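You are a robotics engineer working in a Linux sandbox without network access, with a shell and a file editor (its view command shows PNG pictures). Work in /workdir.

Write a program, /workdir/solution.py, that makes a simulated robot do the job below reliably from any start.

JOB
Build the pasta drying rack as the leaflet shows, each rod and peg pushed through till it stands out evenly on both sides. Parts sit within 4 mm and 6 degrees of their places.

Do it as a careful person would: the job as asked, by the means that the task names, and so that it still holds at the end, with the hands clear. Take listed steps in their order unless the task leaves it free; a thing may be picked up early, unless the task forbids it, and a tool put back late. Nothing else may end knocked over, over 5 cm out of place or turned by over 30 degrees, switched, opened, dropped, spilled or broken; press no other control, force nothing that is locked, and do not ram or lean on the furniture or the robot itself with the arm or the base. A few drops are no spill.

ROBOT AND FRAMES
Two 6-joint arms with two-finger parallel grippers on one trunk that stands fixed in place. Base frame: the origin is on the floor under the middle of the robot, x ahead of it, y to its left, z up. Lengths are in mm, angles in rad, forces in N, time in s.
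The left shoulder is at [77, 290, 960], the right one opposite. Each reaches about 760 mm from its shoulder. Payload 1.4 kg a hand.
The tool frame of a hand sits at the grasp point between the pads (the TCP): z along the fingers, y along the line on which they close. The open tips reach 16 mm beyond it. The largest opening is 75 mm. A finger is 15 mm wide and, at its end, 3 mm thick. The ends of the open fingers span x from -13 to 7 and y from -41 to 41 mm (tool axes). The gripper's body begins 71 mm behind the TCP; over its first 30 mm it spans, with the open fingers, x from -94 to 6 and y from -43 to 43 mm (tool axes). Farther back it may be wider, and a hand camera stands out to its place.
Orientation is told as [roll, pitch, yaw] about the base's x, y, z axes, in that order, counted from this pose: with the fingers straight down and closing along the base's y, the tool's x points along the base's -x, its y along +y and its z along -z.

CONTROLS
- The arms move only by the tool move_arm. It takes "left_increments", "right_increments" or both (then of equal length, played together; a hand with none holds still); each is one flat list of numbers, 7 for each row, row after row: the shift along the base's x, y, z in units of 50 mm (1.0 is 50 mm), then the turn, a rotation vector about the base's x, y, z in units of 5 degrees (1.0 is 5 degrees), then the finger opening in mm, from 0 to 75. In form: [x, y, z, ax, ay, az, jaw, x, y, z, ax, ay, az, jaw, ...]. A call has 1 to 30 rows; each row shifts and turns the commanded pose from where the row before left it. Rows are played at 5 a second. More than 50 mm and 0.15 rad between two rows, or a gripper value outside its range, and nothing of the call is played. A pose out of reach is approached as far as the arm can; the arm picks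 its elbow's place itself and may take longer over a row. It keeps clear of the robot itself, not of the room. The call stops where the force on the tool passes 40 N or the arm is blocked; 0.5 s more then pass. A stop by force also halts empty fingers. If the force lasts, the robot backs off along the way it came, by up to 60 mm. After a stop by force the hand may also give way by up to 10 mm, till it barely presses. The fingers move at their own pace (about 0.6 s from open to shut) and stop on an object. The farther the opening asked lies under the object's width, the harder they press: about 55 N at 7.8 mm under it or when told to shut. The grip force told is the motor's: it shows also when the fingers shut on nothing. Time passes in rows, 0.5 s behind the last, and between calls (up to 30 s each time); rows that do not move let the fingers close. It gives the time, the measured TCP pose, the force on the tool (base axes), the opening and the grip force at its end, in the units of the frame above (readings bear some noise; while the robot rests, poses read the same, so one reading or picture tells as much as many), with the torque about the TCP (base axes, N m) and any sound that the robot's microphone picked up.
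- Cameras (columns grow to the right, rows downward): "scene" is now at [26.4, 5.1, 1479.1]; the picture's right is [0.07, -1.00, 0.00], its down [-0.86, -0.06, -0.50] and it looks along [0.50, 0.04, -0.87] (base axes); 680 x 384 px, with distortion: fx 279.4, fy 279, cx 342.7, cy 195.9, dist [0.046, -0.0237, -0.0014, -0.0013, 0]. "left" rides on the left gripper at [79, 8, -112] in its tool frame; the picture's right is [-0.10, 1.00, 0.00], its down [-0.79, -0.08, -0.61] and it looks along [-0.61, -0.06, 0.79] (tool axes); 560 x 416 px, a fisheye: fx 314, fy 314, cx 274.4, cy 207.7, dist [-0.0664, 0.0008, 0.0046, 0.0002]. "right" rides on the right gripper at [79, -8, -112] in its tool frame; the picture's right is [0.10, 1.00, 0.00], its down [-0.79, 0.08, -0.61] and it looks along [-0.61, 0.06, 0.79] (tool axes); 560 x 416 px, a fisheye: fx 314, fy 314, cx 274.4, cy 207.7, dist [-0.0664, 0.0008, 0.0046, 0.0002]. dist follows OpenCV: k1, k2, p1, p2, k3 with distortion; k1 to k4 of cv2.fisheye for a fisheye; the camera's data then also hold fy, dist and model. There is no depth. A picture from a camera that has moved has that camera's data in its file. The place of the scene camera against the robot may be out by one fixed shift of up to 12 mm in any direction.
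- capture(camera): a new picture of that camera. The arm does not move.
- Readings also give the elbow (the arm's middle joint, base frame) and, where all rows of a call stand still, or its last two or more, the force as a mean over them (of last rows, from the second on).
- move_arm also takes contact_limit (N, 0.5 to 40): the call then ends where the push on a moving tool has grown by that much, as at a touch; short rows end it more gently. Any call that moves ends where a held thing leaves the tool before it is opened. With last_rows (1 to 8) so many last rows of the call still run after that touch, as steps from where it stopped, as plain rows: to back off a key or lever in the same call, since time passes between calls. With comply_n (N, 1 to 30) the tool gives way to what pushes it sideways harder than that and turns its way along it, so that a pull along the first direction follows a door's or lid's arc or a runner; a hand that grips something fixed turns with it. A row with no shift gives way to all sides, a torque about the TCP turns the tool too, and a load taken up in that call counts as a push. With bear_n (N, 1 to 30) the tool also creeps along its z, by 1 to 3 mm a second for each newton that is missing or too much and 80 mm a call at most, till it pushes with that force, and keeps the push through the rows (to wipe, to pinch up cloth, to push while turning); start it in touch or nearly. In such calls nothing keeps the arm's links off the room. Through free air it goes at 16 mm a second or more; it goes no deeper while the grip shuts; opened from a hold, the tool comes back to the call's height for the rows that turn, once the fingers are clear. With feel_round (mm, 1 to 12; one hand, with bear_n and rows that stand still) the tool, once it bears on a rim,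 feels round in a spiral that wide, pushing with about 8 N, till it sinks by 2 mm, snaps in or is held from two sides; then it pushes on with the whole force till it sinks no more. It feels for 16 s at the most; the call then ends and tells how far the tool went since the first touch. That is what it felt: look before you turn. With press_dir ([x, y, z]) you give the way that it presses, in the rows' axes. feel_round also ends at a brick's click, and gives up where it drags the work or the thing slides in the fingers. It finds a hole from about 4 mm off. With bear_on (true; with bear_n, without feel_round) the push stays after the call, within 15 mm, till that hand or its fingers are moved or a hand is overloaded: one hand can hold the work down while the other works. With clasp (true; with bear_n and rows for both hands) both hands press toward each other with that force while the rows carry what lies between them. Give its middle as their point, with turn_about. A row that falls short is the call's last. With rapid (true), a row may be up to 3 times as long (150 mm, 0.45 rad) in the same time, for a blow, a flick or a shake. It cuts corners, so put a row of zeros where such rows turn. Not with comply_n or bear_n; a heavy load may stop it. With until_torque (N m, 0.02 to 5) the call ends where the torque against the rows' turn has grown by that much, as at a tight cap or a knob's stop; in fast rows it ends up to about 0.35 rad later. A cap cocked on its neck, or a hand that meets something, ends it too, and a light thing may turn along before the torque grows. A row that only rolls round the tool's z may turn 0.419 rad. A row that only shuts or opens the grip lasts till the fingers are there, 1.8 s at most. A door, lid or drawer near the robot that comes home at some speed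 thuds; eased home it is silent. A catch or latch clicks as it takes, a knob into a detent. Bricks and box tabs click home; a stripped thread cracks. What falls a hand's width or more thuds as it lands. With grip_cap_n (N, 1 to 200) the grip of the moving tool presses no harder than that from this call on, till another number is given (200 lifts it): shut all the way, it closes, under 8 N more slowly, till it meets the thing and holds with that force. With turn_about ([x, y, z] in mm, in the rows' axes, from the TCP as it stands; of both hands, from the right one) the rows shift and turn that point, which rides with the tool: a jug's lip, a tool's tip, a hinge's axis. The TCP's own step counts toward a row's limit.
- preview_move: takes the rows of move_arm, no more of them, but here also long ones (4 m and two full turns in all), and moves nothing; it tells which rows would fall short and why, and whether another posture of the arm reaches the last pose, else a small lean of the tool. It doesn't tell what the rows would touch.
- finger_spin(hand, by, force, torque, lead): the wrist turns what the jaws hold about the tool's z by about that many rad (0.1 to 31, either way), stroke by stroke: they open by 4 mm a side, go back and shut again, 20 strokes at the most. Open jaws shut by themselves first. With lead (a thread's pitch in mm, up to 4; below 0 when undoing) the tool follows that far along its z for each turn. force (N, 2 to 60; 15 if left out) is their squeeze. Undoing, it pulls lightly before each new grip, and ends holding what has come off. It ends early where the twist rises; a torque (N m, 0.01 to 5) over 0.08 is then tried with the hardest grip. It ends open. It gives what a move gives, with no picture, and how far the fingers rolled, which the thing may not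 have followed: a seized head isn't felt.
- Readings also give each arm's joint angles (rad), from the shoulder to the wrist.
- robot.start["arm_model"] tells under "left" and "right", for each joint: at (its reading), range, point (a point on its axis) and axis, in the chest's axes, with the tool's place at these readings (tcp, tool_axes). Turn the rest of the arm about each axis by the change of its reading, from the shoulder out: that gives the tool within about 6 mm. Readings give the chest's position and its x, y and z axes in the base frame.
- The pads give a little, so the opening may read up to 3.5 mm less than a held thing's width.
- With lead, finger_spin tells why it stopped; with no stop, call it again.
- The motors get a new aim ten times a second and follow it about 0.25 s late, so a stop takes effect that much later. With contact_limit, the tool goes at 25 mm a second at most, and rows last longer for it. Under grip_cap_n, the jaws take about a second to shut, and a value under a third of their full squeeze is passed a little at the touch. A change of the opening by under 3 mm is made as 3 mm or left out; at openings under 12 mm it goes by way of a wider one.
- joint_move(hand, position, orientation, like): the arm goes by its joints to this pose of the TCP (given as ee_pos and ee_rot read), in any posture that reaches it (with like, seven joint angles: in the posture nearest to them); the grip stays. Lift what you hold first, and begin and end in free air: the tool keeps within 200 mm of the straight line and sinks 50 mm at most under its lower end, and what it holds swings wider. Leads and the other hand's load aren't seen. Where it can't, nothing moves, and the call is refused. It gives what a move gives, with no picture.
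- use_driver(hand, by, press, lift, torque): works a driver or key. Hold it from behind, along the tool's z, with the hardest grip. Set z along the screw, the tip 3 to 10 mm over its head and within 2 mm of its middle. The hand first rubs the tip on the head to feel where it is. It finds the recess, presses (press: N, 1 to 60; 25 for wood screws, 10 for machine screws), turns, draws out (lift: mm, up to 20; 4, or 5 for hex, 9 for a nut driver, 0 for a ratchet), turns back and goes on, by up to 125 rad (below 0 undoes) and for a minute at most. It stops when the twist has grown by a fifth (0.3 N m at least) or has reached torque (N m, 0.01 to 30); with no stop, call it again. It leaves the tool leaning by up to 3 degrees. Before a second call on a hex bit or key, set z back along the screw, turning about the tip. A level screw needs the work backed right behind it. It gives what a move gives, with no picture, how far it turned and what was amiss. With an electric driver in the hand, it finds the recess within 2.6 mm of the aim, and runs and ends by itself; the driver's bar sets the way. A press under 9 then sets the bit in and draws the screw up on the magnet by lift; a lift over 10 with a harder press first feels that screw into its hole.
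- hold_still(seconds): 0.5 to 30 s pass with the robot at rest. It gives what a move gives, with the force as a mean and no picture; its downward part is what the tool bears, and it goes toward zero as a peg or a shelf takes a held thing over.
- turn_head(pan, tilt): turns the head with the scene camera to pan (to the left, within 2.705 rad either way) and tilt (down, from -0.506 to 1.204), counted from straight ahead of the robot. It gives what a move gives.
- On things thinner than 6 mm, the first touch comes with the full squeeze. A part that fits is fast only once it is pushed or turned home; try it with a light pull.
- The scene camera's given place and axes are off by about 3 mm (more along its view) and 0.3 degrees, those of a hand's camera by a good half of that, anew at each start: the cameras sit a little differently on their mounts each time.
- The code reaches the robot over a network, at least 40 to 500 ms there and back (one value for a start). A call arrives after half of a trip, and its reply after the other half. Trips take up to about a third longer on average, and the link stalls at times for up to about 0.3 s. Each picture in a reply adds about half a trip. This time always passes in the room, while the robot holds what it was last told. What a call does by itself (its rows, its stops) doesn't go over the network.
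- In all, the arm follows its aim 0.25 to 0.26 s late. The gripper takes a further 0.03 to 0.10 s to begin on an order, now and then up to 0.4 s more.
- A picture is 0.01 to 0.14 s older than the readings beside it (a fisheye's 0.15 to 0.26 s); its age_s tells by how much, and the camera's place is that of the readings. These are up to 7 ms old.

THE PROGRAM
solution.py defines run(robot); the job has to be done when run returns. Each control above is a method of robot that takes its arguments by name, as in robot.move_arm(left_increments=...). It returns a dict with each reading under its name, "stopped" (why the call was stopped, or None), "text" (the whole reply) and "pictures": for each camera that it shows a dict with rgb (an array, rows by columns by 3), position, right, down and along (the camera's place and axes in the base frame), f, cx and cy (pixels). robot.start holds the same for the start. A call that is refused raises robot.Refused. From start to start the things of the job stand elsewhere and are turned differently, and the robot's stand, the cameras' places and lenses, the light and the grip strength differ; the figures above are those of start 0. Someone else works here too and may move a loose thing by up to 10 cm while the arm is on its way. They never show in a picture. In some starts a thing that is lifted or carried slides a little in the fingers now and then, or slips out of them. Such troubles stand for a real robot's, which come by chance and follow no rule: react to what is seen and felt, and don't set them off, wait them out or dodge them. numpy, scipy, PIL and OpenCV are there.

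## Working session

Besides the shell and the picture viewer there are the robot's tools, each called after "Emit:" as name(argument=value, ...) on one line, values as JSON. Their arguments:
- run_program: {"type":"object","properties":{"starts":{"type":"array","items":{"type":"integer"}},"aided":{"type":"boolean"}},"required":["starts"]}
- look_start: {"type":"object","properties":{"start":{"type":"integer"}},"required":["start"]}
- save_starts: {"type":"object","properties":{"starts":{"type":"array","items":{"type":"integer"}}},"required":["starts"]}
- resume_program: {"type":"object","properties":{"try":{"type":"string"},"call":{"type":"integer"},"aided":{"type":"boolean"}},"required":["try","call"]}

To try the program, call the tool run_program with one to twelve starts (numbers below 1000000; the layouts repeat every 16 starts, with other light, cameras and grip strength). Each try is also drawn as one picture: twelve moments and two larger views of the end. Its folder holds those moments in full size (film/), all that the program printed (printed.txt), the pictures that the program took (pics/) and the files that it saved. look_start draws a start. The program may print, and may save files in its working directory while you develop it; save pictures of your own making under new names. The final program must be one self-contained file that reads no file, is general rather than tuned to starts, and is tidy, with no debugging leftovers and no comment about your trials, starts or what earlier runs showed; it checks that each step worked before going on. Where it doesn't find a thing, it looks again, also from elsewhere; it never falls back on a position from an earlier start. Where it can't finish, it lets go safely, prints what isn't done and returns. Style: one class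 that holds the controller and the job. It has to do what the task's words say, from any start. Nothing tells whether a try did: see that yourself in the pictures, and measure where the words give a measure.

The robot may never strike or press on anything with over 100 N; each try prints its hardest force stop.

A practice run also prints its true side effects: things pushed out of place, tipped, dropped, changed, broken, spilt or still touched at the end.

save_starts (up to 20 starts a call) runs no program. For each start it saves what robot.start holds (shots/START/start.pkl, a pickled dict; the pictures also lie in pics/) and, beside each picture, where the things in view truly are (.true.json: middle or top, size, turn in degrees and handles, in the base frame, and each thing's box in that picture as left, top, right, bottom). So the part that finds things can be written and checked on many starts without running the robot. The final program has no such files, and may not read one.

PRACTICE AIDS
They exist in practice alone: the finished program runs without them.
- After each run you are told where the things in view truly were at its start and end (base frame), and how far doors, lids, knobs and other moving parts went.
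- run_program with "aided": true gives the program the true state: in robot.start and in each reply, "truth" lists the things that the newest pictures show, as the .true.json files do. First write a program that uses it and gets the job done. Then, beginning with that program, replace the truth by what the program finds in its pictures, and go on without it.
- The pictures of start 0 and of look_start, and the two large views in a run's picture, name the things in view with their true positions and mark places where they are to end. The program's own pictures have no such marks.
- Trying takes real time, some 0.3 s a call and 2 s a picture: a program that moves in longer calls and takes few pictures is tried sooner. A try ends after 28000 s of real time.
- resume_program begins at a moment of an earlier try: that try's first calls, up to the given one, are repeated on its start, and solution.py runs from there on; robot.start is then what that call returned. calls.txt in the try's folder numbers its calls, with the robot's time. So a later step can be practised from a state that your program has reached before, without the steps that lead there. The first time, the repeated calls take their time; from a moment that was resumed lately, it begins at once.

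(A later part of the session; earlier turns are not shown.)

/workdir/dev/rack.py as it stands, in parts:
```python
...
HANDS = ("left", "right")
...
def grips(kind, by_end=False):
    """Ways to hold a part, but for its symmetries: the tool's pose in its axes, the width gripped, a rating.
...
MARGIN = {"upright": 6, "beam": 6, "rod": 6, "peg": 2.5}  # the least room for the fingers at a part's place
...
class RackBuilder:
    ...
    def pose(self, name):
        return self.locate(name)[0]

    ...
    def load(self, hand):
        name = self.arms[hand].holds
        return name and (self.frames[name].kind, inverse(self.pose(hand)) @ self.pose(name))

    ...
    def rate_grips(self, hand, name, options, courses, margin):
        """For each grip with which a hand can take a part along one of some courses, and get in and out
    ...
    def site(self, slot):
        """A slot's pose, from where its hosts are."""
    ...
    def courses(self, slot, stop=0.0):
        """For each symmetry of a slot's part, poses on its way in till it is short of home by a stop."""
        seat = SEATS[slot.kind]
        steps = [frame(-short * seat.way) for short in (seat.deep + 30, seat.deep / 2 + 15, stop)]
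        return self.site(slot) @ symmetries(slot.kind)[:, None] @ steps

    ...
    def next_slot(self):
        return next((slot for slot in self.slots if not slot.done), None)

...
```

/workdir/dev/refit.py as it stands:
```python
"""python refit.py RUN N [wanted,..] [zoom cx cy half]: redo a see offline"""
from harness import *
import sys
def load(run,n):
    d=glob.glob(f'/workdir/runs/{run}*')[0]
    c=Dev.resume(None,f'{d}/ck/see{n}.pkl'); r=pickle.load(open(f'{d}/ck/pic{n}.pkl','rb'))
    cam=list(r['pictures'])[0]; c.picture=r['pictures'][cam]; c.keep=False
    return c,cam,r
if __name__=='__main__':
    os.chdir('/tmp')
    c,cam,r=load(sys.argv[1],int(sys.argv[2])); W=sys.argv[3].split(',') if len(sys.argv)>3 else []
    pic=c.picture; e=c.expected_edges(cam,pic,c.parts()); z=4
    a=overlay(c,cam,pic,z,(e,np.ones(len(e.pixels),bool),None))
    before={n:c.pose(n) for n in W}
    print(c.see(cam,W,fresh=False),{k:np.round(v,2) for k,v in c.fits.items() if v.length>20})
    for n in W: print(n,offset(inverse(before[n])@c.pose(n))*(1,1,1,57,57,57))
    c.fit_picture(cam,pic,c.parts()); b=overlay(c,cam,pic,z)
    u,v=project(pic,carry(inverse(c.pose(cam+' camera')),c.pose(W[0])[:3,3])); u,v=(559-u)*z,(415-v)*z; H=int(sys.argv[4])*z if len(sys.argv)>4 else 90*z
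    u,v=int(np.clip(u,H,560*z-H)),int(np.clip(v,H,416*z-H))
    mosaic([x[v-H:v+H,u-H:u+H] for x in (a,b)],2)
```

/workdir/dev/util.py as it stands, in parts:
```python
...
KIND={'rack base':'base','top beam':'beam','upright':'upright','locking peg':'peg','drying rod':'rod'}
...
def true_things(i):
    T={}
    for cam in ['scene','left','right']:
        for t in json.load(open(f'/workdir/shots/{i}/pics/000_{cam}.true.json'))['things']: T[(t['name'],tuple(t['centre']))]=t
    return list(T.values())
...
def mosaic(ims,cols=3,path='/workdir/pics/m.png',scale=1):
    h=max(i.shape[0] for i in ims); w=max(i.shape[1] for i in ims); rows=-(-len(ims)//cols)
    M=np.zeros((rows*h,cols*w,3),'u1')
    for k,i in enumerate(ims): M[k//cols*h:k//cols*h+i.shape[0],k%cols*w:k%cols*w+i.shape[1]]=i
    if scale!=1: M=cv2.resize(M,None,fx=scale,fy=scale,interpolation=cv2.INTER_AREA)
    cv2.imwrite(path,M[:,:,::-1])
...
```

Emit:
run_program(starts=[36,37,38,41])

```text
start 36: the program ran to its end; ended at 1768 s after 761 calls; force stops 0; side effects: none; picture: runs/028_start36/film.png
truly, at the start (base frame, mm): rack base middle [479.0, 59.0, 751.0], turned -78.0 degrees; top beam middle [591.0, 211.0, 754.0], turned -96.0 degrees; upright middle [563.0, 310.0, 751.0], turned -4.0 degrees; locking peg middle [638.0, -107.0, 761.0], turned -87.0 degrees; upright middle [455.0, 428.0, 751.0], turned -1.0 degrees; locking peg middle [678.0, -105.0, 761.0], turned -87.0 degrees; drying rod middle [387.0, -254.0, 762.0], turned -98.0 degrees; drying rod middle [424.0, -259.0, 762.0], turned -98.0 degrees; drying rod middle [462.0, -265.0, 762.0], turned -98.0 degrees; drying rod middle [499.0, -270.0, 762.0], turned -98.0 degrees; drying rod middle [537.0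, -275.0, 762.0], turned -98.0 degrees; rod rest middle [462.0, -265.0, 751.0], turned -98.0 degrees
truly, at the end (base frame, mm): rack base middle [479.0, 59.0, 751.0], turned -78.0 degrees; top beam middle [479.0, 59.0, 946.0], turned -78.0 degrees; upright middle [369.0, 35.0, 864.0], turned 102.0 degrees; locking peg middle [589.0, 82.0, 966.0], turned -78.0 degrees; upright middle [589.0, 82.0, 864.0], turned -78.0 degrees; locking peg middle [369.0, 37.0, 966.0], turned -78.0 degrees; drying rod middle [554.0, 74.0, 945.0], turned -78.0 degrees; drying rod middle [517.0, 66.0, 945.0], turned -78.0 degrees; drying rod middle [479.0, 59.0, 945.0], turned -78.0 degrees; drying rod middle [442.0, 50.0, 945.0], turned -78.0 degrees; drying rod middle [405.0, 43.0, 946.0], turned -78.0 degrees; rod rest middle [460.0, -264.0, 751.0], turned -98.0 degrees
Trouble: the right hand has no place to look from.
Trouble: the right hand has no place to look from.
Trouble: the right hand has no place to look from.
Trouble: the right hand has no place to look from.
Trouble: the right hand has no place to look from.
The rack is built.
real 1127 s

start 37: the program ran to its end; ended at 1486 s after 695 calls; force stops 0; side effects: none; picture: runs/028_start37/film.png
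truly, at the start (base frame, mm): rack base middle [450.0, -25.0, 751.0], turned -70.0 degrees; top beam middle [357.0, 165.0, 754.0], turned -94.0 degrees; upright middle [381.0, 241.0, 751.0], turned 2.0 degrees; locking peg middle [545.0, -218.0, 761.0], turned -96.0 degrees; upright middle [400.0, 306.0, 751.0], turned 4.0 degrees; locking peg middle [585.0, -222.0, 761.0], turned -96.0 degrees; drying rod middle [301.0, -338.0, 762.0], turned -90.0 degrees; drying rod middle [339.0, -338.0, 762.0], turned -90.0 degrees; drying rod middle [377.0, -338.0, 762.0], turned -90.0 degrees; drying rod middle [415.0, -338.0, 762.0], turned -90.0 degrees; drying rod middle [453.0, -337.0, 762.0], turned -90.0 degrees; rod rest middle [377.0, -338.0, 751.0], turned -90.0 degrees; peg rest middle [565.0, -220.0, 750.0], turned -96.0 degrees
truly, at the end (base frame, mm): rack base middle [450.0, -26.0, 751.0], turned -70.0 degrees; top beam middle [451.0, -26.0, 946.0], turned 110.0 degrees; upright middle [556.0, 12.0, 864.0], turned -70.0 degrees; locking peg middle [556.0, 13.0, 966.0], turned -70.0 degrees; upright middle [345.0, -64.0, 864.0], turned -70.0 degrees; locking peg middle [346.0, -67.0, 966.0], turned -70.0 degrees; drying rod middle [415.0, -40.0, 945.0], turned -70.0 degrees; drying rod middle [523.0, -3.0, 945.0], turned -71.0 degrees; drying rod middle [486.0, -14.0, 945.0], turned -71.0 degrees; drying rod middle [451.0, -28.0, 945.0], turned 110.0 degrees; drying rod middle [380.0, -52.0, 945.0], turned -70.0 degrees; rod rest middle [376.0, -338.0, 751.0], turned -90.0 degrees
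Trouble: no hand can take the beam to its place.
Trouble: no hand can take the beam to its place.
Trouble: no hand can take the beam to its place.
Trouble: no hand can take the beam to its place.
Trouble: no hand can take the beam to its place.
Trouble: no hand can take the beam to its place.
Trouble: no hand can take the beam to its place.
Trouble: no hand can take the beam to its place.
Trouble: the rod 1 cannot be seen in the expected place.
Trouble: the rod 1 cannot be seen in the expected place.
The rack is built.
real 1154 s

start 38: the program ran to its end; ended at 287 s after 130 calls; force stops 0; side effects: stendi post is still touched; picture: runs/028_start38/film.png
truly, at the start (base frame, mm): rack base middle [557.0, -41.0, 751.0], turned 104.0 degrees; top beam middle [509.0, 122.0, 754.0], turned -81.0 degrees; upright middle [528.0, 214.0, 751.0], turned 5.0 degrees; locking peg middle [639.0, -253.0, 761.0], turned -97.0 degrees; upright middle [544.0, 313.0, 751.0], turned -11.0 degrees; locking peg middle [678.0, -257.0, 761.0], turned -97.0 degrees; drying rod middle [416.0, -336.0, 762.0], turned -92.0 degrees; drying rod middle [454.0, -337.0, 762.0], turned -92.0 degrees; drying rod middle [492.0, -339.0, 762.0], turned -92.0 degrees; drying rod middle [529.0, -340.0, 762.0], turned -92.0 degrees; drying rod middle [567.0, -341.0, 762.0], turned -92.0 degrees; rod rest middle [492.0, -339.0, 751.0], turned -92.0 degrees
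truly, at the end (base frame, mm): rack base middle [556.0, -41.0, 751.0], turned 104.0 degrees; top beam middle [509.0, 122.0, 754.0], turned -81.0 degrees; upright middle [665.0, -15.0, 864.0], turned -76.0 degrees; locking peg middle [639.0, -253.0, 761.0], turned -97.0 degrees; upright middle [260.0, -480.0, 993.0], turned -90.0 degrees; locking peg middle [678.0, -257.0, 761.0], turned -97.0 degrees; drying rod middle [416.0, -336.0, 762.0], turned -92.0 degrees; drying rod middle [454.0, -337.0, 762.0], turned -92.0 degrees; drying rod middle [492.0, -339.0, 762.0], turned -92.0 degrees; drying rod middle [529.0, -340.0, 762.0], turned -92.0 degrees; drying rod middle [567.0, -341.0, 762.0], turned -92.0 degrees; rod rest middle [492.0, -339.0, 751.0], turned -92.0 degrees
Trouble: no hand can take the upright 0 to its place.
Trouble: no hand can take the upright 0 to its place.
Trouble: no hand can take the upright 0 to its place.
Trouble: no hand can take the upright 0 to its place.
Trouble: there is no room to lay the upright 0 down.
Trouble: no hand can take the upright 0 to its place.
Trouble: no hand can take the upright 0 to its place.
Trouble: no hand can take the upright 0 to its place.
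Trouble: there is no room to lay the upright 0 down.
Giving up.
Not done: the hands are not clear, as there is no room to lay the upright 0 down.
Not done, or not confirmed: the upright at -112 mm along the base, the beam at 0 mm along the base, the peg at 112 mm along the base, the peg at -112 mm along the base, the rod at 76 mm along the base
real 216 s

start 41: the program ran to its end; ended at 460 s after 194 calls; force stops 0; side effects: none; picture: runs/028_start41/film.png
truly, at the start (base frame, mm): rack base middle [560.0, -60.0, 751.0], turned 85.0 degrees; top beam middle [577.0, 130.0, 754.0], turned -97.0 degrees; upright middle [558.0, 218.0, 751.0], turned 1.0 degrees; locking peg middle [702.0, -270.0, 761.0], turned -88.0 degrees; upright middle [536.0, 325.0, 751.0], turned 15.0 degrees; locking peg middle [742.0, -268.0, 761.0], turned -88.0 degrees; drying rod middle [436.0, -357.0, 762.0], turned -90.0 degrees; drying rod middle [474.0, -357.0, 762.0], turned -90.0 degrees; drying rod middle [512.0, -357.0, 762.0], turned -90.0 degrees; drying rod middle [550.0, -357.0, 762.0], turned -90.0 degrees; drying rod middle [588.0, -358.0, 762.0], turned -90.0 degrees; rod rest middle [512.0, -357.0, 751.0], turned -90.0 degrees
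truly, at the end (base frame, mm): rack base middle [560.0, -60.0, 751.0], turned 85.0 degrees; top beam middle [517.0, 244.0, 754.0], turned 154.0 degrees; upright middle [448.0, -51.0, 864.0], turned -95.0 degrees; locking peg middle [702.0, -270.0, 761.0], turned -88.0 degrees; upright middle [672.0, -69.0, 864.0], turned -95.0 degrees; locking peg middle [742.0, -268.0, 761.0], turned -88.0 degrees; drying rod middle [436.0, -357.0, 762.0], turned -90.0 degrees; drying rod middle [474.0, -357.0, 762.0], turned -90.0 degrees; drying rod middle [512.0, -357.0, 762.0], turned -90.0 degrees; drying rod middle [550.0, -357.0, 762.0], turned -90.0 degrees; drying rod middle [588.0, -358.0, 762.0], turned -90.0 degrees; rod rest middle [512.0, -357.0, 751.0], turned -90.0 degrees
Trouble: no hand can take the beam to its place.
Trouble: no hand can take the beam to its place.
Trouble: no hand can take the beam to its place.
Trouble: no hand can take the beam to its place.
Trouble: no hand can take the beam to its place.
Trouble: no hand can take the beam to its place.
Trouble: no hand can take the beam to its place.
Trouble: no hand can take the beam to its place.
Trouble: no hand can take the beam to its place.
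Giving up.
Not done, or not confirmed: the beam at 0 mm along the base, the peg at 112 mm along the base, the peg at -112 mm along the base, the rod at 76 mm along the base, the rod at 38 mm along the base, the 
real 266 s
```

```bash
cd /workdir; for s in 38 41; do grep -v -e ' see ' -e ' tip ' -e sight runs/028_start$s/log.txt | sed 's/np.float64//g' | cut -c1-140 | tail -45; echo; done; cd dev; python - <<'E'
from util import *
mosaic([cv2.imread(f)[:,:,::-1] for r in (38,41) for f in sorted(glob.glob(f'/workdir/runs/028_start{r}/film/*'))[-3:]])
E
```

```text
[5] spots base 0 [(0.94)]
[5] spots beam 0 [(0.94)]
[5] spots upright 0 [(0.88), (0.85)]
[5] spots rod 0 [(0.82), (0.81), (0.8), (0.8), (0.79)]
[15] hints [((1.0), array([ 655., -252.])), ((0.61), array([ 562., -255.])), ((0.6), array([ 624., -249.])), ((0.58), array([ 421., -444.]))
[17] spots peg 0 [(0.71), (0.69)]
[25] grasp upright 1 25 [ 0.77 -2.4  -1.36]
[26] grasp upright 1 0 [1.08 0.4  0.97]
[27] closed upright 1 35.4
[35] grasp upright 1 25 [ 2.09 -2.22  0.45]
[36] grasp upright 1 0 [ 0.06  0.46 -0.5 ]
[37] closed upright 1 21.6
[100] drive -4.0 0.0 0.5377222727206572
[103] inspect upright 1 [] [  0.91 510.3    0.  ]
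[104] inspect upright 1 [] [  0.96 589.45   0.  ]
[104] DONE upright 1 t=193 real=137
[111] grasp upright 0 25 [ 0.01  1.26 -0.85]
[112] grasp upright 0 0 [ 1.13 -0.74  0.54]
[113] closed upright 0 35.4
[121] grasp upright 0 25 [-0.09 -0.15  0.37]
[122] grasp upright 0 0 [-0.19  0.16 -0.31]
[123] closed upright 0 21.3
Trouble: no hand can take the upright 0 to its place.
Trouble: no hand can take the upright 0 to its place.
Trouble: no hand can take the upright 0 to its place.
Trouble: no hand can take the upright 0 to its place.
Trouble: there is no room to lay the upright 0 down.
Trouble: no hand can take the upright 0 to its place.
Trouble: no hand can take the upright 0 to its place.
Trouble: no hand can take the upright 0 to its place.
Trouble: there is no room to lay the upright 0 down.
Giving up.
Not done: the hands are not clear, as there is no room to lay the upright 0 down.
Not done, or not confirmed: the upright at -112 mm along the base, the beam at 0 mm along the base, the peg at 112 mm along the base, the pe
real 216 s

[5] spots upright 0 [(0.92), (0.82)]
[5] spots rod 0 [(0.78), (0.75), (0.74), (0.73), (0.68)]
[19] hints [((0.9), array([ 715., -267.])), ((0.7), array([862., -48.])), ((0.62), array([ 685., -267.])), ((0.56), array([ 606., -264.])), 
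[21] spots peg 0 [(0.76), (0.7)]
[29] grasp upright 1 25 [ 0.6  -2.12 -0.16]
[30] grasp upright 1 0 [-0.3   0.43  0.5 ]
[31] closed upright 1 35.4
[39] grasp upright 1 25 [ 1.06 -1.84 -0.69]
[40] grasp upright 1 0 [ 0.63 -0.24  1.19]
[41] closed upright 1 21.6
[96] drive -4.0 0.0 0.1984538835980061
[99] inspect upright 1 [] [  0.94 693.57   0.  ]
[100] inspect upright 1 [] [  0.93 599.85   0.  ]
[100] DONE upright 1 t=208 real=140
[108] grasp upright 0 25 [ 1.65  0.32 -0.95]
[109] grasp upright 0 0 [-0.65  0.79  1.55]
[110] closed upright 0 35.4
[118] grasp upright 0 25 [ 0.44 -1.14  0.96]
[119] grasp upright 0 0 [ 0.5  -1.06  0.4 ]
[120] closed upright 0 21.6
[141] drive -4.0 0.0 0.13849159823267598
[144] inspect upright 0 [] [  0.97 304.57   0.  ]
[145] inspect upright 0 [] [  0.92 559.63   0.  ]
[145] DONE upright 0 t=311 real=198
[152] grasp beam 25 [-0.95  1.   -0.12]
[153] grasp beam 0 [-0.54  0.02  0.26]
[154] closed beam 39.8
Trouble: no hand can take the beam to its place.
Trouble: no hand can take the beam to its place.
Trouble: no hand can take the beam to its place.
Trouble: no hand can take the beam to its place.
[168] grasp beam 25 [-1.33  0.61  0.76]
[169] grasp beam 0 [0.57 0.03 0.05]
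[170] closed beam 39.8
Trouble: no hand can take the beam to its place.
Trouble: no hand can take the beam to its place.
Trouble: no hand can take the beam to its place.
Trouble: no hand can take the beam to its place.
[184] grasp beam 25 [0.66 0.12 0.14]
[185] grasp beam 0 [ 0.15 -1.44  0.43]
[186] closed beam 39.8
Trouble: no hand can take the beam to its place.
Giving up.
Not done, or not confirmed: the beam at 0 mm along the base, the peg at 112 mm along the base, the peg at -112 mm along the base, the rod at
real 266 s
```

View /workdir/pics/m.png

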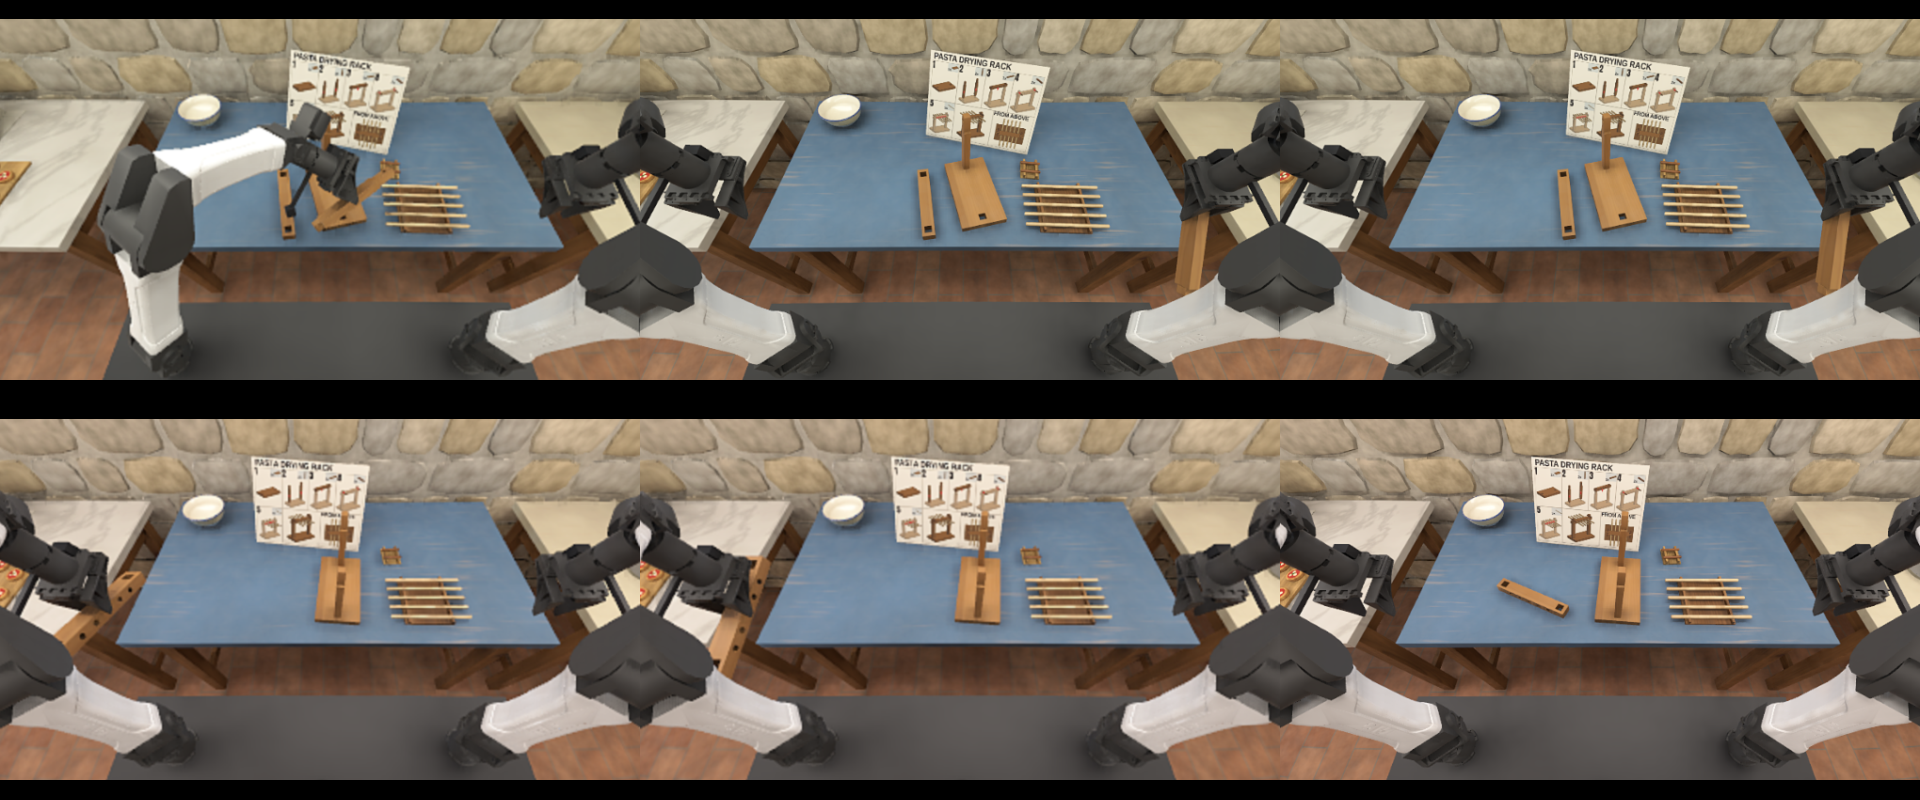

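```bash
cd /workdir; grep -e ' tip ' runs/028_start38/log.txt | awk -F'[][]' '($2+0)>=40 && ($2+0)<=100' | cut -c1-120; grep -e ' tip ' runs/028_start41/log.txt | awk -F'[][]' '($2+0)>=45 && ($2+0)<=96' | cut -c1-120; cd dev; cat > t23.py <<'E'
from refit import *
import rack
os.chdir('/tmp')
for run,n in (('028_start38',120),('028_start41',151)):
    d=glob.glob(f'/workdir/runs/{run}*')[0]
    ns=sorted(int(os.path.basename(f)[3:-4]) for f in glob.glob(d+'/ck/see*.pkl')); n=max(k for k in ns if k<=n+1)
    c,_,_=load(run,n); c.note=lambda *w:None; sl=c.next_slot(); print(run,n,sl.kind,sl.part,c.site(sl)[:3,3])
    opts=grips(sl.kind,True)
    for h in HANDS:
        r=c.rate_grips(h,sl.part,opts,c.courses(sl),MARGIN[sl.kind])
        print(h,len(r),[(round(v[0],1),opts[k].width,opts[k].pose[:3,3].round(),opts[k].pose[:3,2].round(1)) for k,v in sorted(r.items(),key=lambda kv:-kv[1][0])[:5]])
E
python t23.py
```

```text
[52] tip upright 1 [0.62 2.88 0.65] [ 0.63 -0.33 -0.39] [0.41 0.56 0.34]
[55] tip upright 1 [ 0.23 -0.7  -0.66] [-0.19  0.03 -0.11] [0.42 0.57 0.33]
[58] tip upright 1 [-0.8  -0.37 -1.8 ] [-0.11  0.25 -0.18] [0.53 0.64 0.4 ]
[61] tip upright 1 [-2.   -0.76  1.29] [-0.38  0.3   0.13] [0.46 0.59 0.34]
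[64] tip upright 1 [ 0.25  0.09 -0.75] [ 0.1  -0.15  0.1 ] [0.44 0.58 0.34]
[67] tip upright 1 [ 0.33 -0.34 -1.63] [-0.12 -0.09 -0.52] [0.54 0.64 0.4 ]
[70] tip upright 1 [-2.66 -0.94  1.34] [-0.04  0.76 -0.07] [0.47 0.59 0.35]
[73] tip upright 1 [ 0.37 -0.28 -0.96] [-0.04 -0.24  0.13] [0.46 0.6  0.37]
[76] tip upright 1 [ 0.45 -0.43 -1.21] [-0.19 -0.03 -0.51] [0.55 0.66 0.42]
[79] tip upright 1 [-2.98 -4.51  1.95] [-0.49  0.59  0.25] [0.53 0.68 0.47]
[82] tip upright 1 [-0.99 -1.93  2.19] [-0.31  0.25  0.24] [0.52 0.7  0.49]
[85] tip upright 1 [-1.93 -0.69  2.71] [-0.09  0.4   0.13] [0.52 0.69 0.43]
[88] tip upright 1 [-0.62  1.81 -1.58] [ 0.11  0.15 -0.08] [0.53 0.72 0.42]
[91] tip upright 1 [-3.78 -2.7   1.01] [-0.26  1.25  0.1 ] [0.52 0.68 0.44]
[94] tip upright 1 [ 0.89  0.51 -5.26] [ 0.21 -0.14 -0.31] [0.52 0.69 0.49]
[97] tip upright 1 [  0.68   0.46 -14.88] [-0.   -0.19  0.  ] [0.61 0.78 0.54]
[100] tip upright 1 [  0.15   0.13 -19.46] [-0.1  -0.02  0.05] [0.29 0.32 0.4 ]
[100] tip upright 1 [  0.15   0.13 -19.46] [-0.1  -0.02  0.05] [0.29 0.32 0.4 ]
[57] tip upright 1 [1.35 4.01 1.72] [ 0.78 -0.59  0.06] [0.43 0.71 0.37]
[60] tip upright 1 [-3.39 -1.67  1.18] [-0.37  0.71  0.07] [0.47 0.76 0.36]
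[63] tip upright 1 [ 1.05 -0.95 -0.96] [-0.09  0.09 -0.16] [0.49 0.77 0.37]
[66] tip upright 1 [ 0.05 -1.44 -1.11] [-0.3  -0.11 -0.22] [0.49 0.76 0.35]
[69] tip upright 1 [-0.38  0.38 -0.39] [ 0.19  0.02 -0.25] [0.48 0.74 0.34]
[72] tip upright 1 [ 0.24 -0.77 -1.99] [-0.02 -0.31 -0.11] [0.58 0.81 0.4 ]
[75] tip upright 1 [-3.03 -0.21  1.6 ] [-0.22  0.27  0.27] [0.52 0.77 0.35]
[78] tip upright 1 [-1.29  0.48  1.4 ] [-0.06  0.29 -0.17] [0.53 0.79 0.38]
[81] tip upright 1 [ 1.48 -0.98 -1.94] [-0.12 -0.27  0.03] [0.5  0.76 0.36]
[84] tip upright 1 [-2.03 -0.1   1.2 ] [-0.22  0.53 -0.03] [0.51 0.77 0.37]
[87] tip upright 1 [-1.85 -1.25  1.27] [-0.25  0.37  0.08] [0.5  0.76 0.36]
[90] tip upright 1 [ 1.12 -0.89 -2.54] [ 0.14 -0.27  0.18] [0.51 0.77 0.37]
[93] tip upright 1 [  0.67   0.27 -15.11] [ 0.17 -0.28 -0.07] [0.63 0.87 0.48]
[96] tip upright 1 [  0.01   0.02 -19.8 ] [-0.02 -0.   -0.08] [0.3  0.34 0.42]
[96] tip upright 1 [  0.01   0.02 -19.8 ] [-0.02 -0.   -0.08] [0.3  0.34 0.42]
028_start38 121 upright upright 0 [448.97 -67.31 862.98]
left 29 [(np.float64(13.8), 22, array([-5., -0., -6.]), array([-1. , -0. , -0.3])), (np.float64(13.4), 36, array([ 0.,  1., 25.]), array([-0. , -1. , -0.3])), (np.float64(13.0), 22, array([-5.,  0., 24.]), array([-1. , -0. , -0.3])), (np.float64(12.6), 22, array([ -5.,  -0., -36.]), array([-1. , -0. , -0.3])), (np.float64(12.4), 36, array([ 0.,  1., 50.]), array([-0. , -1. , -0.3]))]
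right 32 [(np.float64(14.6), 22, array([-5., -0., -6.]), array([-1. , -0. , -0.3])), (np.float64(13.9), 22, array([-5.,  0., 24.]), array([-1. , -0. , -0.3])), (np.float64(13.1), 22, array([-4.,  0., 47.]), array([-0.9, -0. , -0.5])), (np.float64(13.1), 22, array([-5.,  0., 49.]), array([-1. , -0. , -0.3])), (np.float64(12.5), 22, array([ 3.,  0., -4.]), array([-1. , -0. , -0.3]))]
028_start41 152 beam beam [562.57 -60.32 945.91]
left 0 []
right 3 [(np.float64(1.9), 40, array([-31.,  -0.,   8.]), array([ 0.6,  0. , -0.8])), (np.float64(0.8), 40, array([-31.,  -0.,   7.]), array([ 0.8,  0. , -0.6])), (np.float64(-9.6), 40, array([-80.,  -0.,   9.]), array([ 0.5,  0. , -0.9]))]
```

```bash
cd /workdir/dev; cat t16.py; ls ../shots; python - <<'E'
from util import *
for i in range(16):
    T=true_things(i); from collections import Counter
    print(i,dict(Counter(t['name'] for t in T)))
print([t for t in true_things(0) if t['name'] not in KIND])
E
grep -h -e Trouble -e DONE ../runs/028_start36/log.txt ../runs/028_start37/log.txt | cut -c1-80 | uniq -c
```

```text
from t13 import *
def desc(g): return '(a%3.0f f%2d d%.0f p%.0f)'%(np.arcsin(g.pose[1,2])/DEG,np.sign(g.pose[1,0]),-(g.pose[2,3]+16*g.pose[2,2]),g.pose[1,3]+14*g.pose[1,2])
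def rest(c,name):
    pose=c.pose(name); level = turn(EZ * np.arctan2(-pose[0, 1], pose[1, 1]))
    c.rests={name.split()[0]+" rest":frame((*pose[:2, 3], 743), level)}
for st in map(int,sys.argv[1:]):
    c=built(st); B=c.pose('base'); txt='%2d'%st
    for k in(0,1): c.add_frame(f'peg {k}','base',frame(((112,-112)[k],0,215.6)),np.zeros(6),'peg')
    opts=grips('rod'); twins=symmetries('rod')
    order=sorted([n for n in c.parts() if n.startswith('rod')],key=lambda n:c.pose(n)[0,3]*SIGN) if (SIGN:=1) else 0
    for slot,name in zip(c.slots[5:],order):
        slot.part=name; seat=SEATS['rod']; rest(c,name); t=time.time()
        courses=c.site(slot) @ twins[:, None] @ [frame(-short * seat.way) for short in (180,90,0)]
        places={h:c.rate_grips(h,name,opts,courses,6) for h in HANDS}
        pose=c.pose(name); plans=[]; np_=0
        for h in HANDS:
            picks=c.rate_grips(h,name,opts,np.stack([shifted(pose,50*EZ)@twins,pose@twins],1),2.5); np_+=len(picks)
            plans+=[(picks[k][0]+places[h][k][0],h,k) for k in picks if k in places[h]]
        if plans: r,h,k=max(plans); txt+=' %2d %s%s%3.0f'%(len(plans),h[0],desc(opts[k]),r)
        else: txt+=' NONE %d %d/%d'%(np_,len(places['left']),len(places['right']))
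        c.add_frame(name,'beam',frame((slot.x,0,0)),np.zeros(6),'rod')
    print(txt,'%.0fs'%(time.time()-t),flush=True)
0
1
10
11
12
13
14
15
2
3
4
5
6
7
8
9
0 {'rack base': 1, 'top beam': 1, 'upright': 2, 'locking peg': 2, 'drying rod': 5, 'rod rest': 1}
1 {'rack base': 1, 'top beam': 1, 'upright': 2, 'locking peg': 2, 'drying rod': 5, 'rod rest': 1}
2 {'rack base': 1, 'top beam': 1, 'upright': 2, 'locking peg': 2, 'drying rod': 5, 'rod rest': 1}
3 {'rack base': 1, 'top beam': 1, 'upright': 2, 'locking peg': 2, 'drying rod': 5, 'rod rest': 1}
4 {'rack base': 1, 'top beam': 1, 'upright': 2, 'locking peg': 2, 'drying rod': 5, 'rod rest': 1, 'peg rest': 1}
5 {'rack base': 1, 'top beam': 1, 'upright': 2, 'locking peg': 2, 'drying rod': 5, 'rod rest': 1, 'peg rest': 1}
6 {'rack base': 1, 'top beam': 1, 'upright': 2, 'locking peg': 2, 'drying rod': 5, 'rod rest': 1}
7 {'rack base': 1, 'top beam': 1, 'upright': 2, 'locking peg': 2, 'drying rod': 5, 'rod rest': 1, 'peg rest': 1}
8 {'rack base': 1, 'top beam': 1, 'upright': 2, 'locking peg': 2, 'drying rod': 5, 'rod rest': 1}
9 {'rack base': 1, 'top beam': 1, 'upright': 2, 'locking peg': 2, 'drying rod': 5, 'rod rest': 1}
10 {'rack base': 1, 'top beam': 1, 'upright': 2, 'locking peg': 2, 'drying rod': 5, 'rod rest': 1}
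11 {'rack base': 1, 'top beam': 1, 'upright': 2, 'locking peg': 2, 'drying rod': 5, 'rod rest': 1, 'peg rest': 1}
12 {'rack base': 1, 'top beam': 1, 'upright': 2, 'locking peg': 2, 'drying rod': 5, 'rod rest': 1, 'peg rest': 1}
13 {'rack base': 1, 'top beam': 1, 'upright': 2, 'locking peg': 2, 'drying rod': 5, 'rod rest': 1}
14 {'rack base': 1, 'top beam': 1, 'upright': 2, 'locking peg': 2, 'drying rod': 5, 'rod rest': 1}
15 {'rack base': 1, 'top beam': 1, 'upright': 2, 'locking peg': 2, 'drying rod': 5, 'rod rest': 1}
[{'name': 'rod rest', 'centre': [432.0, -261.0, 751.0], 'size': [164.0, 190.0, 22.0], 'yaw': -93.0, 'tilt': 0, 'foot_top_z': [740.0, 762.0], 'box': [341, 129, 476, 257]}]
      1 [55] DONE upright 0 t=134 real=85
      1 [109] DONE upright 1 t=284 real=185
      1 [159] DONE beam t=384 real=258
      5 Trouble: the right hand has no place to look from.
      1 [390] DONE peg 0 t=948 real=569
      1 [462] DONE peg 1 t=1113 real=672
      1 [512] DONE rod 1 t=1224 real=744
      1 [558] DONE rod 3 t=1320 real=814
      1 [607] DONE rod 2 t=1417 real=889
      1 [653] DONE rod 4 t=1522 real=965
      1 [736] DONE rod 0 t=1714 real=1088
      1 [740] DONE peg 0 t=1722 real=1094
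      1 [744] DONE peg 1 t=1730 real=1101
      1 [748] DONE rod 1 t=1739 real=1108
      1 [750] DONE rod 3 t=1739 real=1111
      1 [752] DONE rod 2 t=1739 real=1113
      1 [754] DONE rod 4 t=1739 real=1116
      1 [758] DONE rod 0 t=1753 real=1123
      1 [72] DONE upright 0 t=161 real=110
      1 [107] DONE upright 1 t=236 real=162
      8 Trouble: no hand can take the beam to its place.
      1 [191] DONE beam t=446 real=283
      1 [265] DONE peg 1 t=582 real=368
      1 [333] DONE peg 0 t=758 real=596
      1 [385] DONE rod 2 t=858 real=669
      1 Trouble: the rod 1 cannot be seen in the expected place.
      1 [483] DONE rod 3 t=1028 real=814
      1 Trouble: the rod 1 cannot be seen in the expected place.
      1 [541] DONE rod 1 t=1158 real=913
      1 [592] DONE rod 4 t=1266 real=995
      1 [638] DONE rod 0 t=1354 real=1062
      1 [675] DONE peg 1 t=1443 real=1123
      1 [680] DONE peg 0 t=1455 real=1132
      1 [682] DONE rod 2 t=1455 real=1135
      1 [684] DONE rod 3 t=1455 real=1137
      1 [688] DONE rod 1 t=1466 real=1144
      1 [690] DONE rod 4 t=1466 real=1148
      1 [692] DONE rod 0 t=1466 real=1151
```

```bash
cd /workdir/dev; cat t13.py | head -30; grep -v -e ' see ' ../runs/028_start36/log.txt | awk -F'[][]' '(($2+0)>=159 && ($2+0)<=390) || $1!=""' | cut -c1-110 | head -130
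```

```text
from harness import *
import sys
def built(st):
    c=Dev(SimpleNamespace(start=pickle.load(open(f'../shots/{st}/start.pkl','rb')),n=0)); seed(c,true_things(st)); B=c.pose('base')
    z=np.zeros(6)
    c.add_frame('upright 0','base',frame((112,0,113)),z,'upright'); c.add_frame('upright 1','base',frame((-112,0,113)),z,'upright'); c.add_frame('beam','base',frame((0,0,195)),z,'beam')
    for s,n in zip(c.slots,['upright 0','upright 1','beam']): s.part=n
    return c
def best(r,opts):
    if not r: return '   none   '
    k=max(r,key=lambda k:r[k][0]); return '%3d/%5.1f'%(len(r),r[k][0])
if __name__=='__main__':
  for st in map(int,sys.argv[1:]):
    c=built(st); t=time.time(); B=c.pose('base'); txt='base %4.0f %4.0f %3.0f'%(B[0,3],B[1,3],turn_of(B)[2]/DEG)
    for slot in c.slots[3:5]:
        slot.part='peg 0'
        seat, twins = SEATS[slot.kind], symmetries(slot.kind)
        shorts = (seat.deep + 30, seat.deep / 2 + 15, PEG_REGRIP)
        courses=c.site(slot) @ twins[:, None] @ [frame(-short * seat.way) for short in shorts]
        txt+=f' | {slot.x}'
        for h in HANDS:
            opts=grips('peg'); txt+=' '+h[0]+best(c.rate_grips(h,'peg 0',opts,courses,6),opts)+best(c.rate_grips(h,'peg 0',opts,courses,3),opts)
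    print(st,txt,'%.1fs'%(time.time()-t))
[159] inspect beam [] [  0.97 541.72   0.  ]
[159] tip beam [ -0.2   -0.1  -54.29] [ -0.2   -0.1  -54.65] [-0.52 -0.09 -0.  ] [0.31 0.23 0.38] [0.15 0.2  0
[159] DONE beam t=384 real=258
[159] tip peg 0 [  15.18 -150.18 -206.16] [ 0.13  0.01 -9.03] [1.88 1.08 0.77]
[167] grasp peg 0 25 [-0.68 -2.12 -0.81]
[168] grasp peg 0 0 [ 0.28  0.47 -0.29]
[169] closed peg 0 8.6
[175] sight ['peg 0', 'upright 0'] [] [0.42 1.41 0.96]
[177] sight ['peg 0', 'upright 0'] [] [0.34 0.91 0.55]
[179] sight ['peg 0', 'upright 0'] [] [0.29 0.84 0.5 ]
[182] tip peg 0 [ 0.21 -4.05  0.52] [ 0.02 -0.14 -0.29] [0.26 0.77 0.48]
[185] tip peg 0 [ 1.61 -0.44  1.07] [-0.2  -0.27 -0.15] [0.23 0.72 0.46]
[188] tip peg 0 [ 1.14 -0.05 -1.82] [ 0.07 -0.16 -0.45] [0.21 0.67 0.44]
[191] tip peg 0 [-0.37  2.78 -0.78] [-0.1   0.19  0.7 ] [0.2  0.64 0.44]
[194] tip peg 0 [-0.32 11.23  0.2 ] [-0.    0.39 -0.09] [0.22 0.72 0.7 ]
[196] tip peg 0 [ 0.42 11.19  0.84] [ 3.24  0.   -3.9 ] [0.22 0.72 0.7 ]
[197] inspect peg 0 [] [ 1.   40.91  9.74]
[198] inspect peg 0 [] [  0.76 163.77  13.09]
[198] tip peg 0 [ 0.25 11.8   0.48] [ 4.25 -0.03 -4.01] [0.26 0.45 0.39]
[206] grasp peg 0 25 [ 3.71  0.   -0.21]
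[207] grasp peg 0 0 [-1.85 -1.5   0.16]
[208] closed peg 0 8.2
[208] tip peg 0 [-1.42 11.73  0.31] [ 2.8  -0.02  0.09] [1.16 2.22 3.33]
[211] sight ['peg 0', 'upright 0'] [] [0.17 1.46 0.41]
[213] sight ['peg 0', 'upright 0'] [] [0.17 1.09 0.4 ]
[215] sight ['peg 0', 'upright 0'] [] [0.16 1.05 0.4 ]
[215] tip peg 0 [ 0.31 12.99 -0.29] [ 2.58 -0.27 -0.48] [0.16 1.05 0.4 ]
[220] tip peg 0 [-0.53 26.39 -0.61] [-0.82  0.36  0.37] [0.25 0.51 0.47]
[220] drive 16.504974287312958 0.0 19.60921101661158
[223] tip peg 0 [ 0.   32.55 -0.17] [-0.13 -0.14 -0.7 ] [0.22 0.54 0.64]
[223] drive 9.80460550830579 2.172965710509036 13.446456702500221
[226] tip peg 0 [ 0.22 34.31 -0.03] [ 0.34 -0.21 -1.58] [0.2  0.34 0.73]
[226] drive 0.0 4.722261546445138 11.692172449083579
[229] tip peg 0 [-0.29 33.57  1.01] [ 2.36 -0.07 -0.69] [0.2  0.51 0.52]
[233] tip peg 0 [-0.44 33.16  0.36] [ 1.03  0.79 -0.6 ] [0.18 0.46 0.68]
[233] drive 0.0 0.0 12.841297177729537
[237] tip peg 0 [-0.58 32.41  0.97] [ 2.57  0.23 -0.35] [0.18 0.19 0.48]
[240] tip peg 0 [-0.49 32.94  0.15] [ 1.4  0.5 -0.5] [0.21 0.22 0.64]
[240] drive 0.0 0.0 13.06206717082351
[244] tip peg 0 [-0.64 32.86  0.96] [ 2.64  0.51 -0.24] [0.18 0.18 0.45]
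[246] tip peg 0 [-0.65 32.86  0.95] [ 2.64 -0.02 -0.23] [0.18 0.18 0.45]
[247] inspect peg 0 [] [ 0.69 96.76 17.11]
[248] inspect peg 0 [] [  0.92 180.76  21.42]
[248] tip peg 0 [ 0.21 32.67  0.97] [ 2.61 -0.04 -2.04] [0.24 0.23 0.5 ]
[256] grasp peg 0 25 [ 0.12  0.36 -0.9 ]
[257] grasp peg 0 0 [-0.   -2.07  0.14]
[258] grasp peg 0 0 [-1.2   0.62  0.14]
[259] closed peg 0 8.2
[259] tip peg 0 [ 0.72 32.56  0.96] [ 2.33 -0.    0.42] [1.25 2.33 3.36]
Trouble: the right hand has no place to look from.
[260] tip peg 0 [-0.08 33.03  0.8 ] [2.03 0.   0.55] [0.31 0.24 0.75]
[264] tip peg 0 [-0.08 33.03  0.8 ] [2.03 0.   0.55] [0.31 0.24 0.75]
[265] inspect peg 0 [] [ 0.45 34.16  6.69]
[266] inspect peg 0 [] [ 0.43 25.43  1.49]
[269] inspect peg 0 [] [ 0.66 90.19 15.4 ]
[273] inspect peg 0 [] [  0.95 150.17  15.19]
[273] tip peg 0 [ 0.93 32.64  0.12] [ 0.73 -0.   -2.93] [0.28 0.27 0.47]
[281] grasp peg 0 25 [-2.79  5.33 -0.02]
[282] grasp peg 0 0 [ 2.62 -2.93 -0.06]
[283] grasp peg 0 0 [ 1.33 -2.18 -0.41]
[284] grasp peg 0 0 [ 0.1  -1.29 -0.32]
[285] closed peg 0 8.2
[285] tip peg 0 [-1.28 32.69  0.1 ] [ 0.62 -0.   -0.14] [1.16 2.28 3.3 ]
Trouble: the right hand has no place to look from.
[286] tip peg 0 [-0.21 32.9   0.07] [ 0.16  0.   -0.93] [0.22 0.23 0.75]
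[290] tip peg 0 [-0.21 32.9   0.07] [ 0.16  0.   -0.93] [0.22 0.23 0.75]
[291] inspect peg 0 [] [ 0.92 31.02  6.48]
[292] inspect peg 0 [] [ 0.35 26.81 -0.48]
[295] inspect peg 0 [] [  0.79 116.76  27.05]
[295] tip peg 0 [ 0.7  34.16 -0.05] [ 0.03  0.01 -2.34] [0.42 0.56 0.51]
[300] grasp peg 0 25 [-0.8   0.64 -0.42]
[301] grasp peg 0 0 [ 0.67 -1.43  0.34]
[302] closed peg 0 8.6
[302] tip peg 0 [-1.02 32.94  0.09] [ 0.49 -0.   -0.39] [1.13 2.27 3.28]
Trouble: the right hand has no place to look from.
[303] tip peg 0 [-0.34 32.88  0.05] [ 0.14  0.   -0.95] [0.26 0.23 0.76]
[307] tip peg 0 [-0.34 32.88  0.05] [ 0.14  0.   -0.95] [0.26 0.23 0.76]
[308] inspect peg 0 [] [ 0.87 30.87  6.5 ]
[309] inspect peg 0 [] [ 0.28 26.84 -3.84]
[313] inspect peg 0 [] [  0.7  115.58  -0.2 ]
[316] inspect peg 0 [] [ 0.84 84.63 10.1 ]
[316] tip peg 0 [ 0.63 33.17  0.06] [ 0.48 -0.   -2.41] [0.4  0.41 0.45]
[323] grasp peg 0 25 [-0.72  1.32 -2.15]
[324] grasp peg 0 0 [-1.23 -0.03  1.5 ]
[325] closed peg 0 8.2
[325] tip peg 0 [-0.65 32.7   0.1 ] [0.61 0.   0.79] [1.17 2.28 3.33]
Trouble: the right hand has no place to look from.
[326] tip peg 0 [-0.88 33.19  0.22] [0.56 0.   0.76] [0.22 0.22 0.73]
[330] tip peg 0 [-0.88 33.19  0.22] [0.56 0.   0.76] [0.22 0.22 0.73]
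[331] inspect peg 0 [] [ 0.8  32.58  7.23]
[332] inspect peg 0 [] [ 0.61 27.18  5.67]
[336] inspect peg 0 [] [ 0.86 70.72 21.38]
[336] tip peg 0 [ 0.41 34.75 -0.69] [-1.36  0.02 -1.77] [0.4  0.5  0.25]
[341] grasp peg 0 25 [-2.58  1.89 -2.25]
[342] grasp peg 0 0 [ 1.48 -3.13  1.57]
[343] grasp peg 0 0 [-0.5   2.53 -0.26]
[344] grasp peg 0 0 [-0.04 -2.73  0.42]
[345] grasp peg 0 0 [0.01 1.23 0.05]
[346] closed peg 0 8.6
[346] tip peg 0 [ 1.89 32.81 -0.59] [-0.9  -0.    0.52] [1.28 2.33 3.34]
Trouble: the right hand has no place to look from.
[347] tip peg 0 [ 0.32 33.21 -0.34] [-0.89 -0.01  0.89] [0.25 0.25 0.76]
[351] tip peg 0 [ 0.32 33.21 -0.34] [-0.89 -0.01  0.89] [0.25 0.25 0.76]
[352] inspect peg 0 [] [ 0.88 32.97  8.18]
[353] inspect peg 0 [] [ 0.31 28.32 -3.95]
[356] inspect peg 0 [] [ 0.78 95.61 18.37]
[356] tip peg 0 [ 1.12 33.06  0.95] [ 2.6  -0.04 -2.58] [0.45 0.58 0.51]
[363] grasp peg 0 25 [ 2.71 -2.88 -1.09]
[364] grasp peg 0 0 [-2.02 -1.58  0.21]
[365] closed peg 0 8.6
[365] tip peg 0 [-0.77 32.9   0.86] [ 2.54 -0.02 -0.24] [1.19 2.24 3.33]
[369] sight ['peg 0', 'upright 0'] [] [0.21 0.21 0.49]
[369] tip peg 0 [-0.03 32.66  0.53] [ 2.45  0.02 -0.65] [0.21 0.21 0.49]
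[374] tip peg 0 [ 0.46 43.84  0.52] [ 0.57  0.44 -1.  ] [0.23 0.25 0.44]
[374] drive 0.0 0.0 2.160111902347083
[377] tip peg 0 [-0.7  47.56  0.57] [ 0.91 -0.04  0.48] [0.22 0.22 0.55]
[377] drive 0.0 1.512078331642958 -1.557023133036246
[380] tip peg 0 [-1.12 47.71  0.33] [ 0.6  -0.29  0.83] [0.15 0.21 0.41]
[380] drive 0.0 0.42216213851758577 -1.7077680436204759
[383] tip peg 0 [-1.44 47.53  1.27] [ 1.15 -0.11  0.64] [0.18 0.22 0.85]
[383] drive 0.0 -0.7732754920167473 -1.534718822203267
[386] tip peg 0 [ 0.13 45.48  0.19] [ 0.59 -0.08 -0.58] [0.25 0.25 0.45]
[386] drive 0.0 -1.8475786675590342 0.5168561560843514
[386] tip peg 0 [ 0.13 45.48  0.19] [ 0.59 -0.08 -0.58] [0.25 0.25 0.45]
[388] tip peg 0 [ 0.13 45.48  0.19] [ 0.59 -0.   -0.58] [0.25 0.25 0.45]
[389] inspect peg 0 [] [ 0.94 50.06 14.68]
[390] inspect peg 0 [] [  0.46 181.64   7.19]
[390] tip peg 0 [-2.46 45.46 -1.14] [-1.64 -0.01  3.93] [0.28 0.31 0.48]
[390] DONE peg 0 t=948 real=569
[390] tip peg 1 [ 280.81 -154.19 -205.98] [-0.19 -0.02 -8.41] [1.58 2.09 1.36]
```

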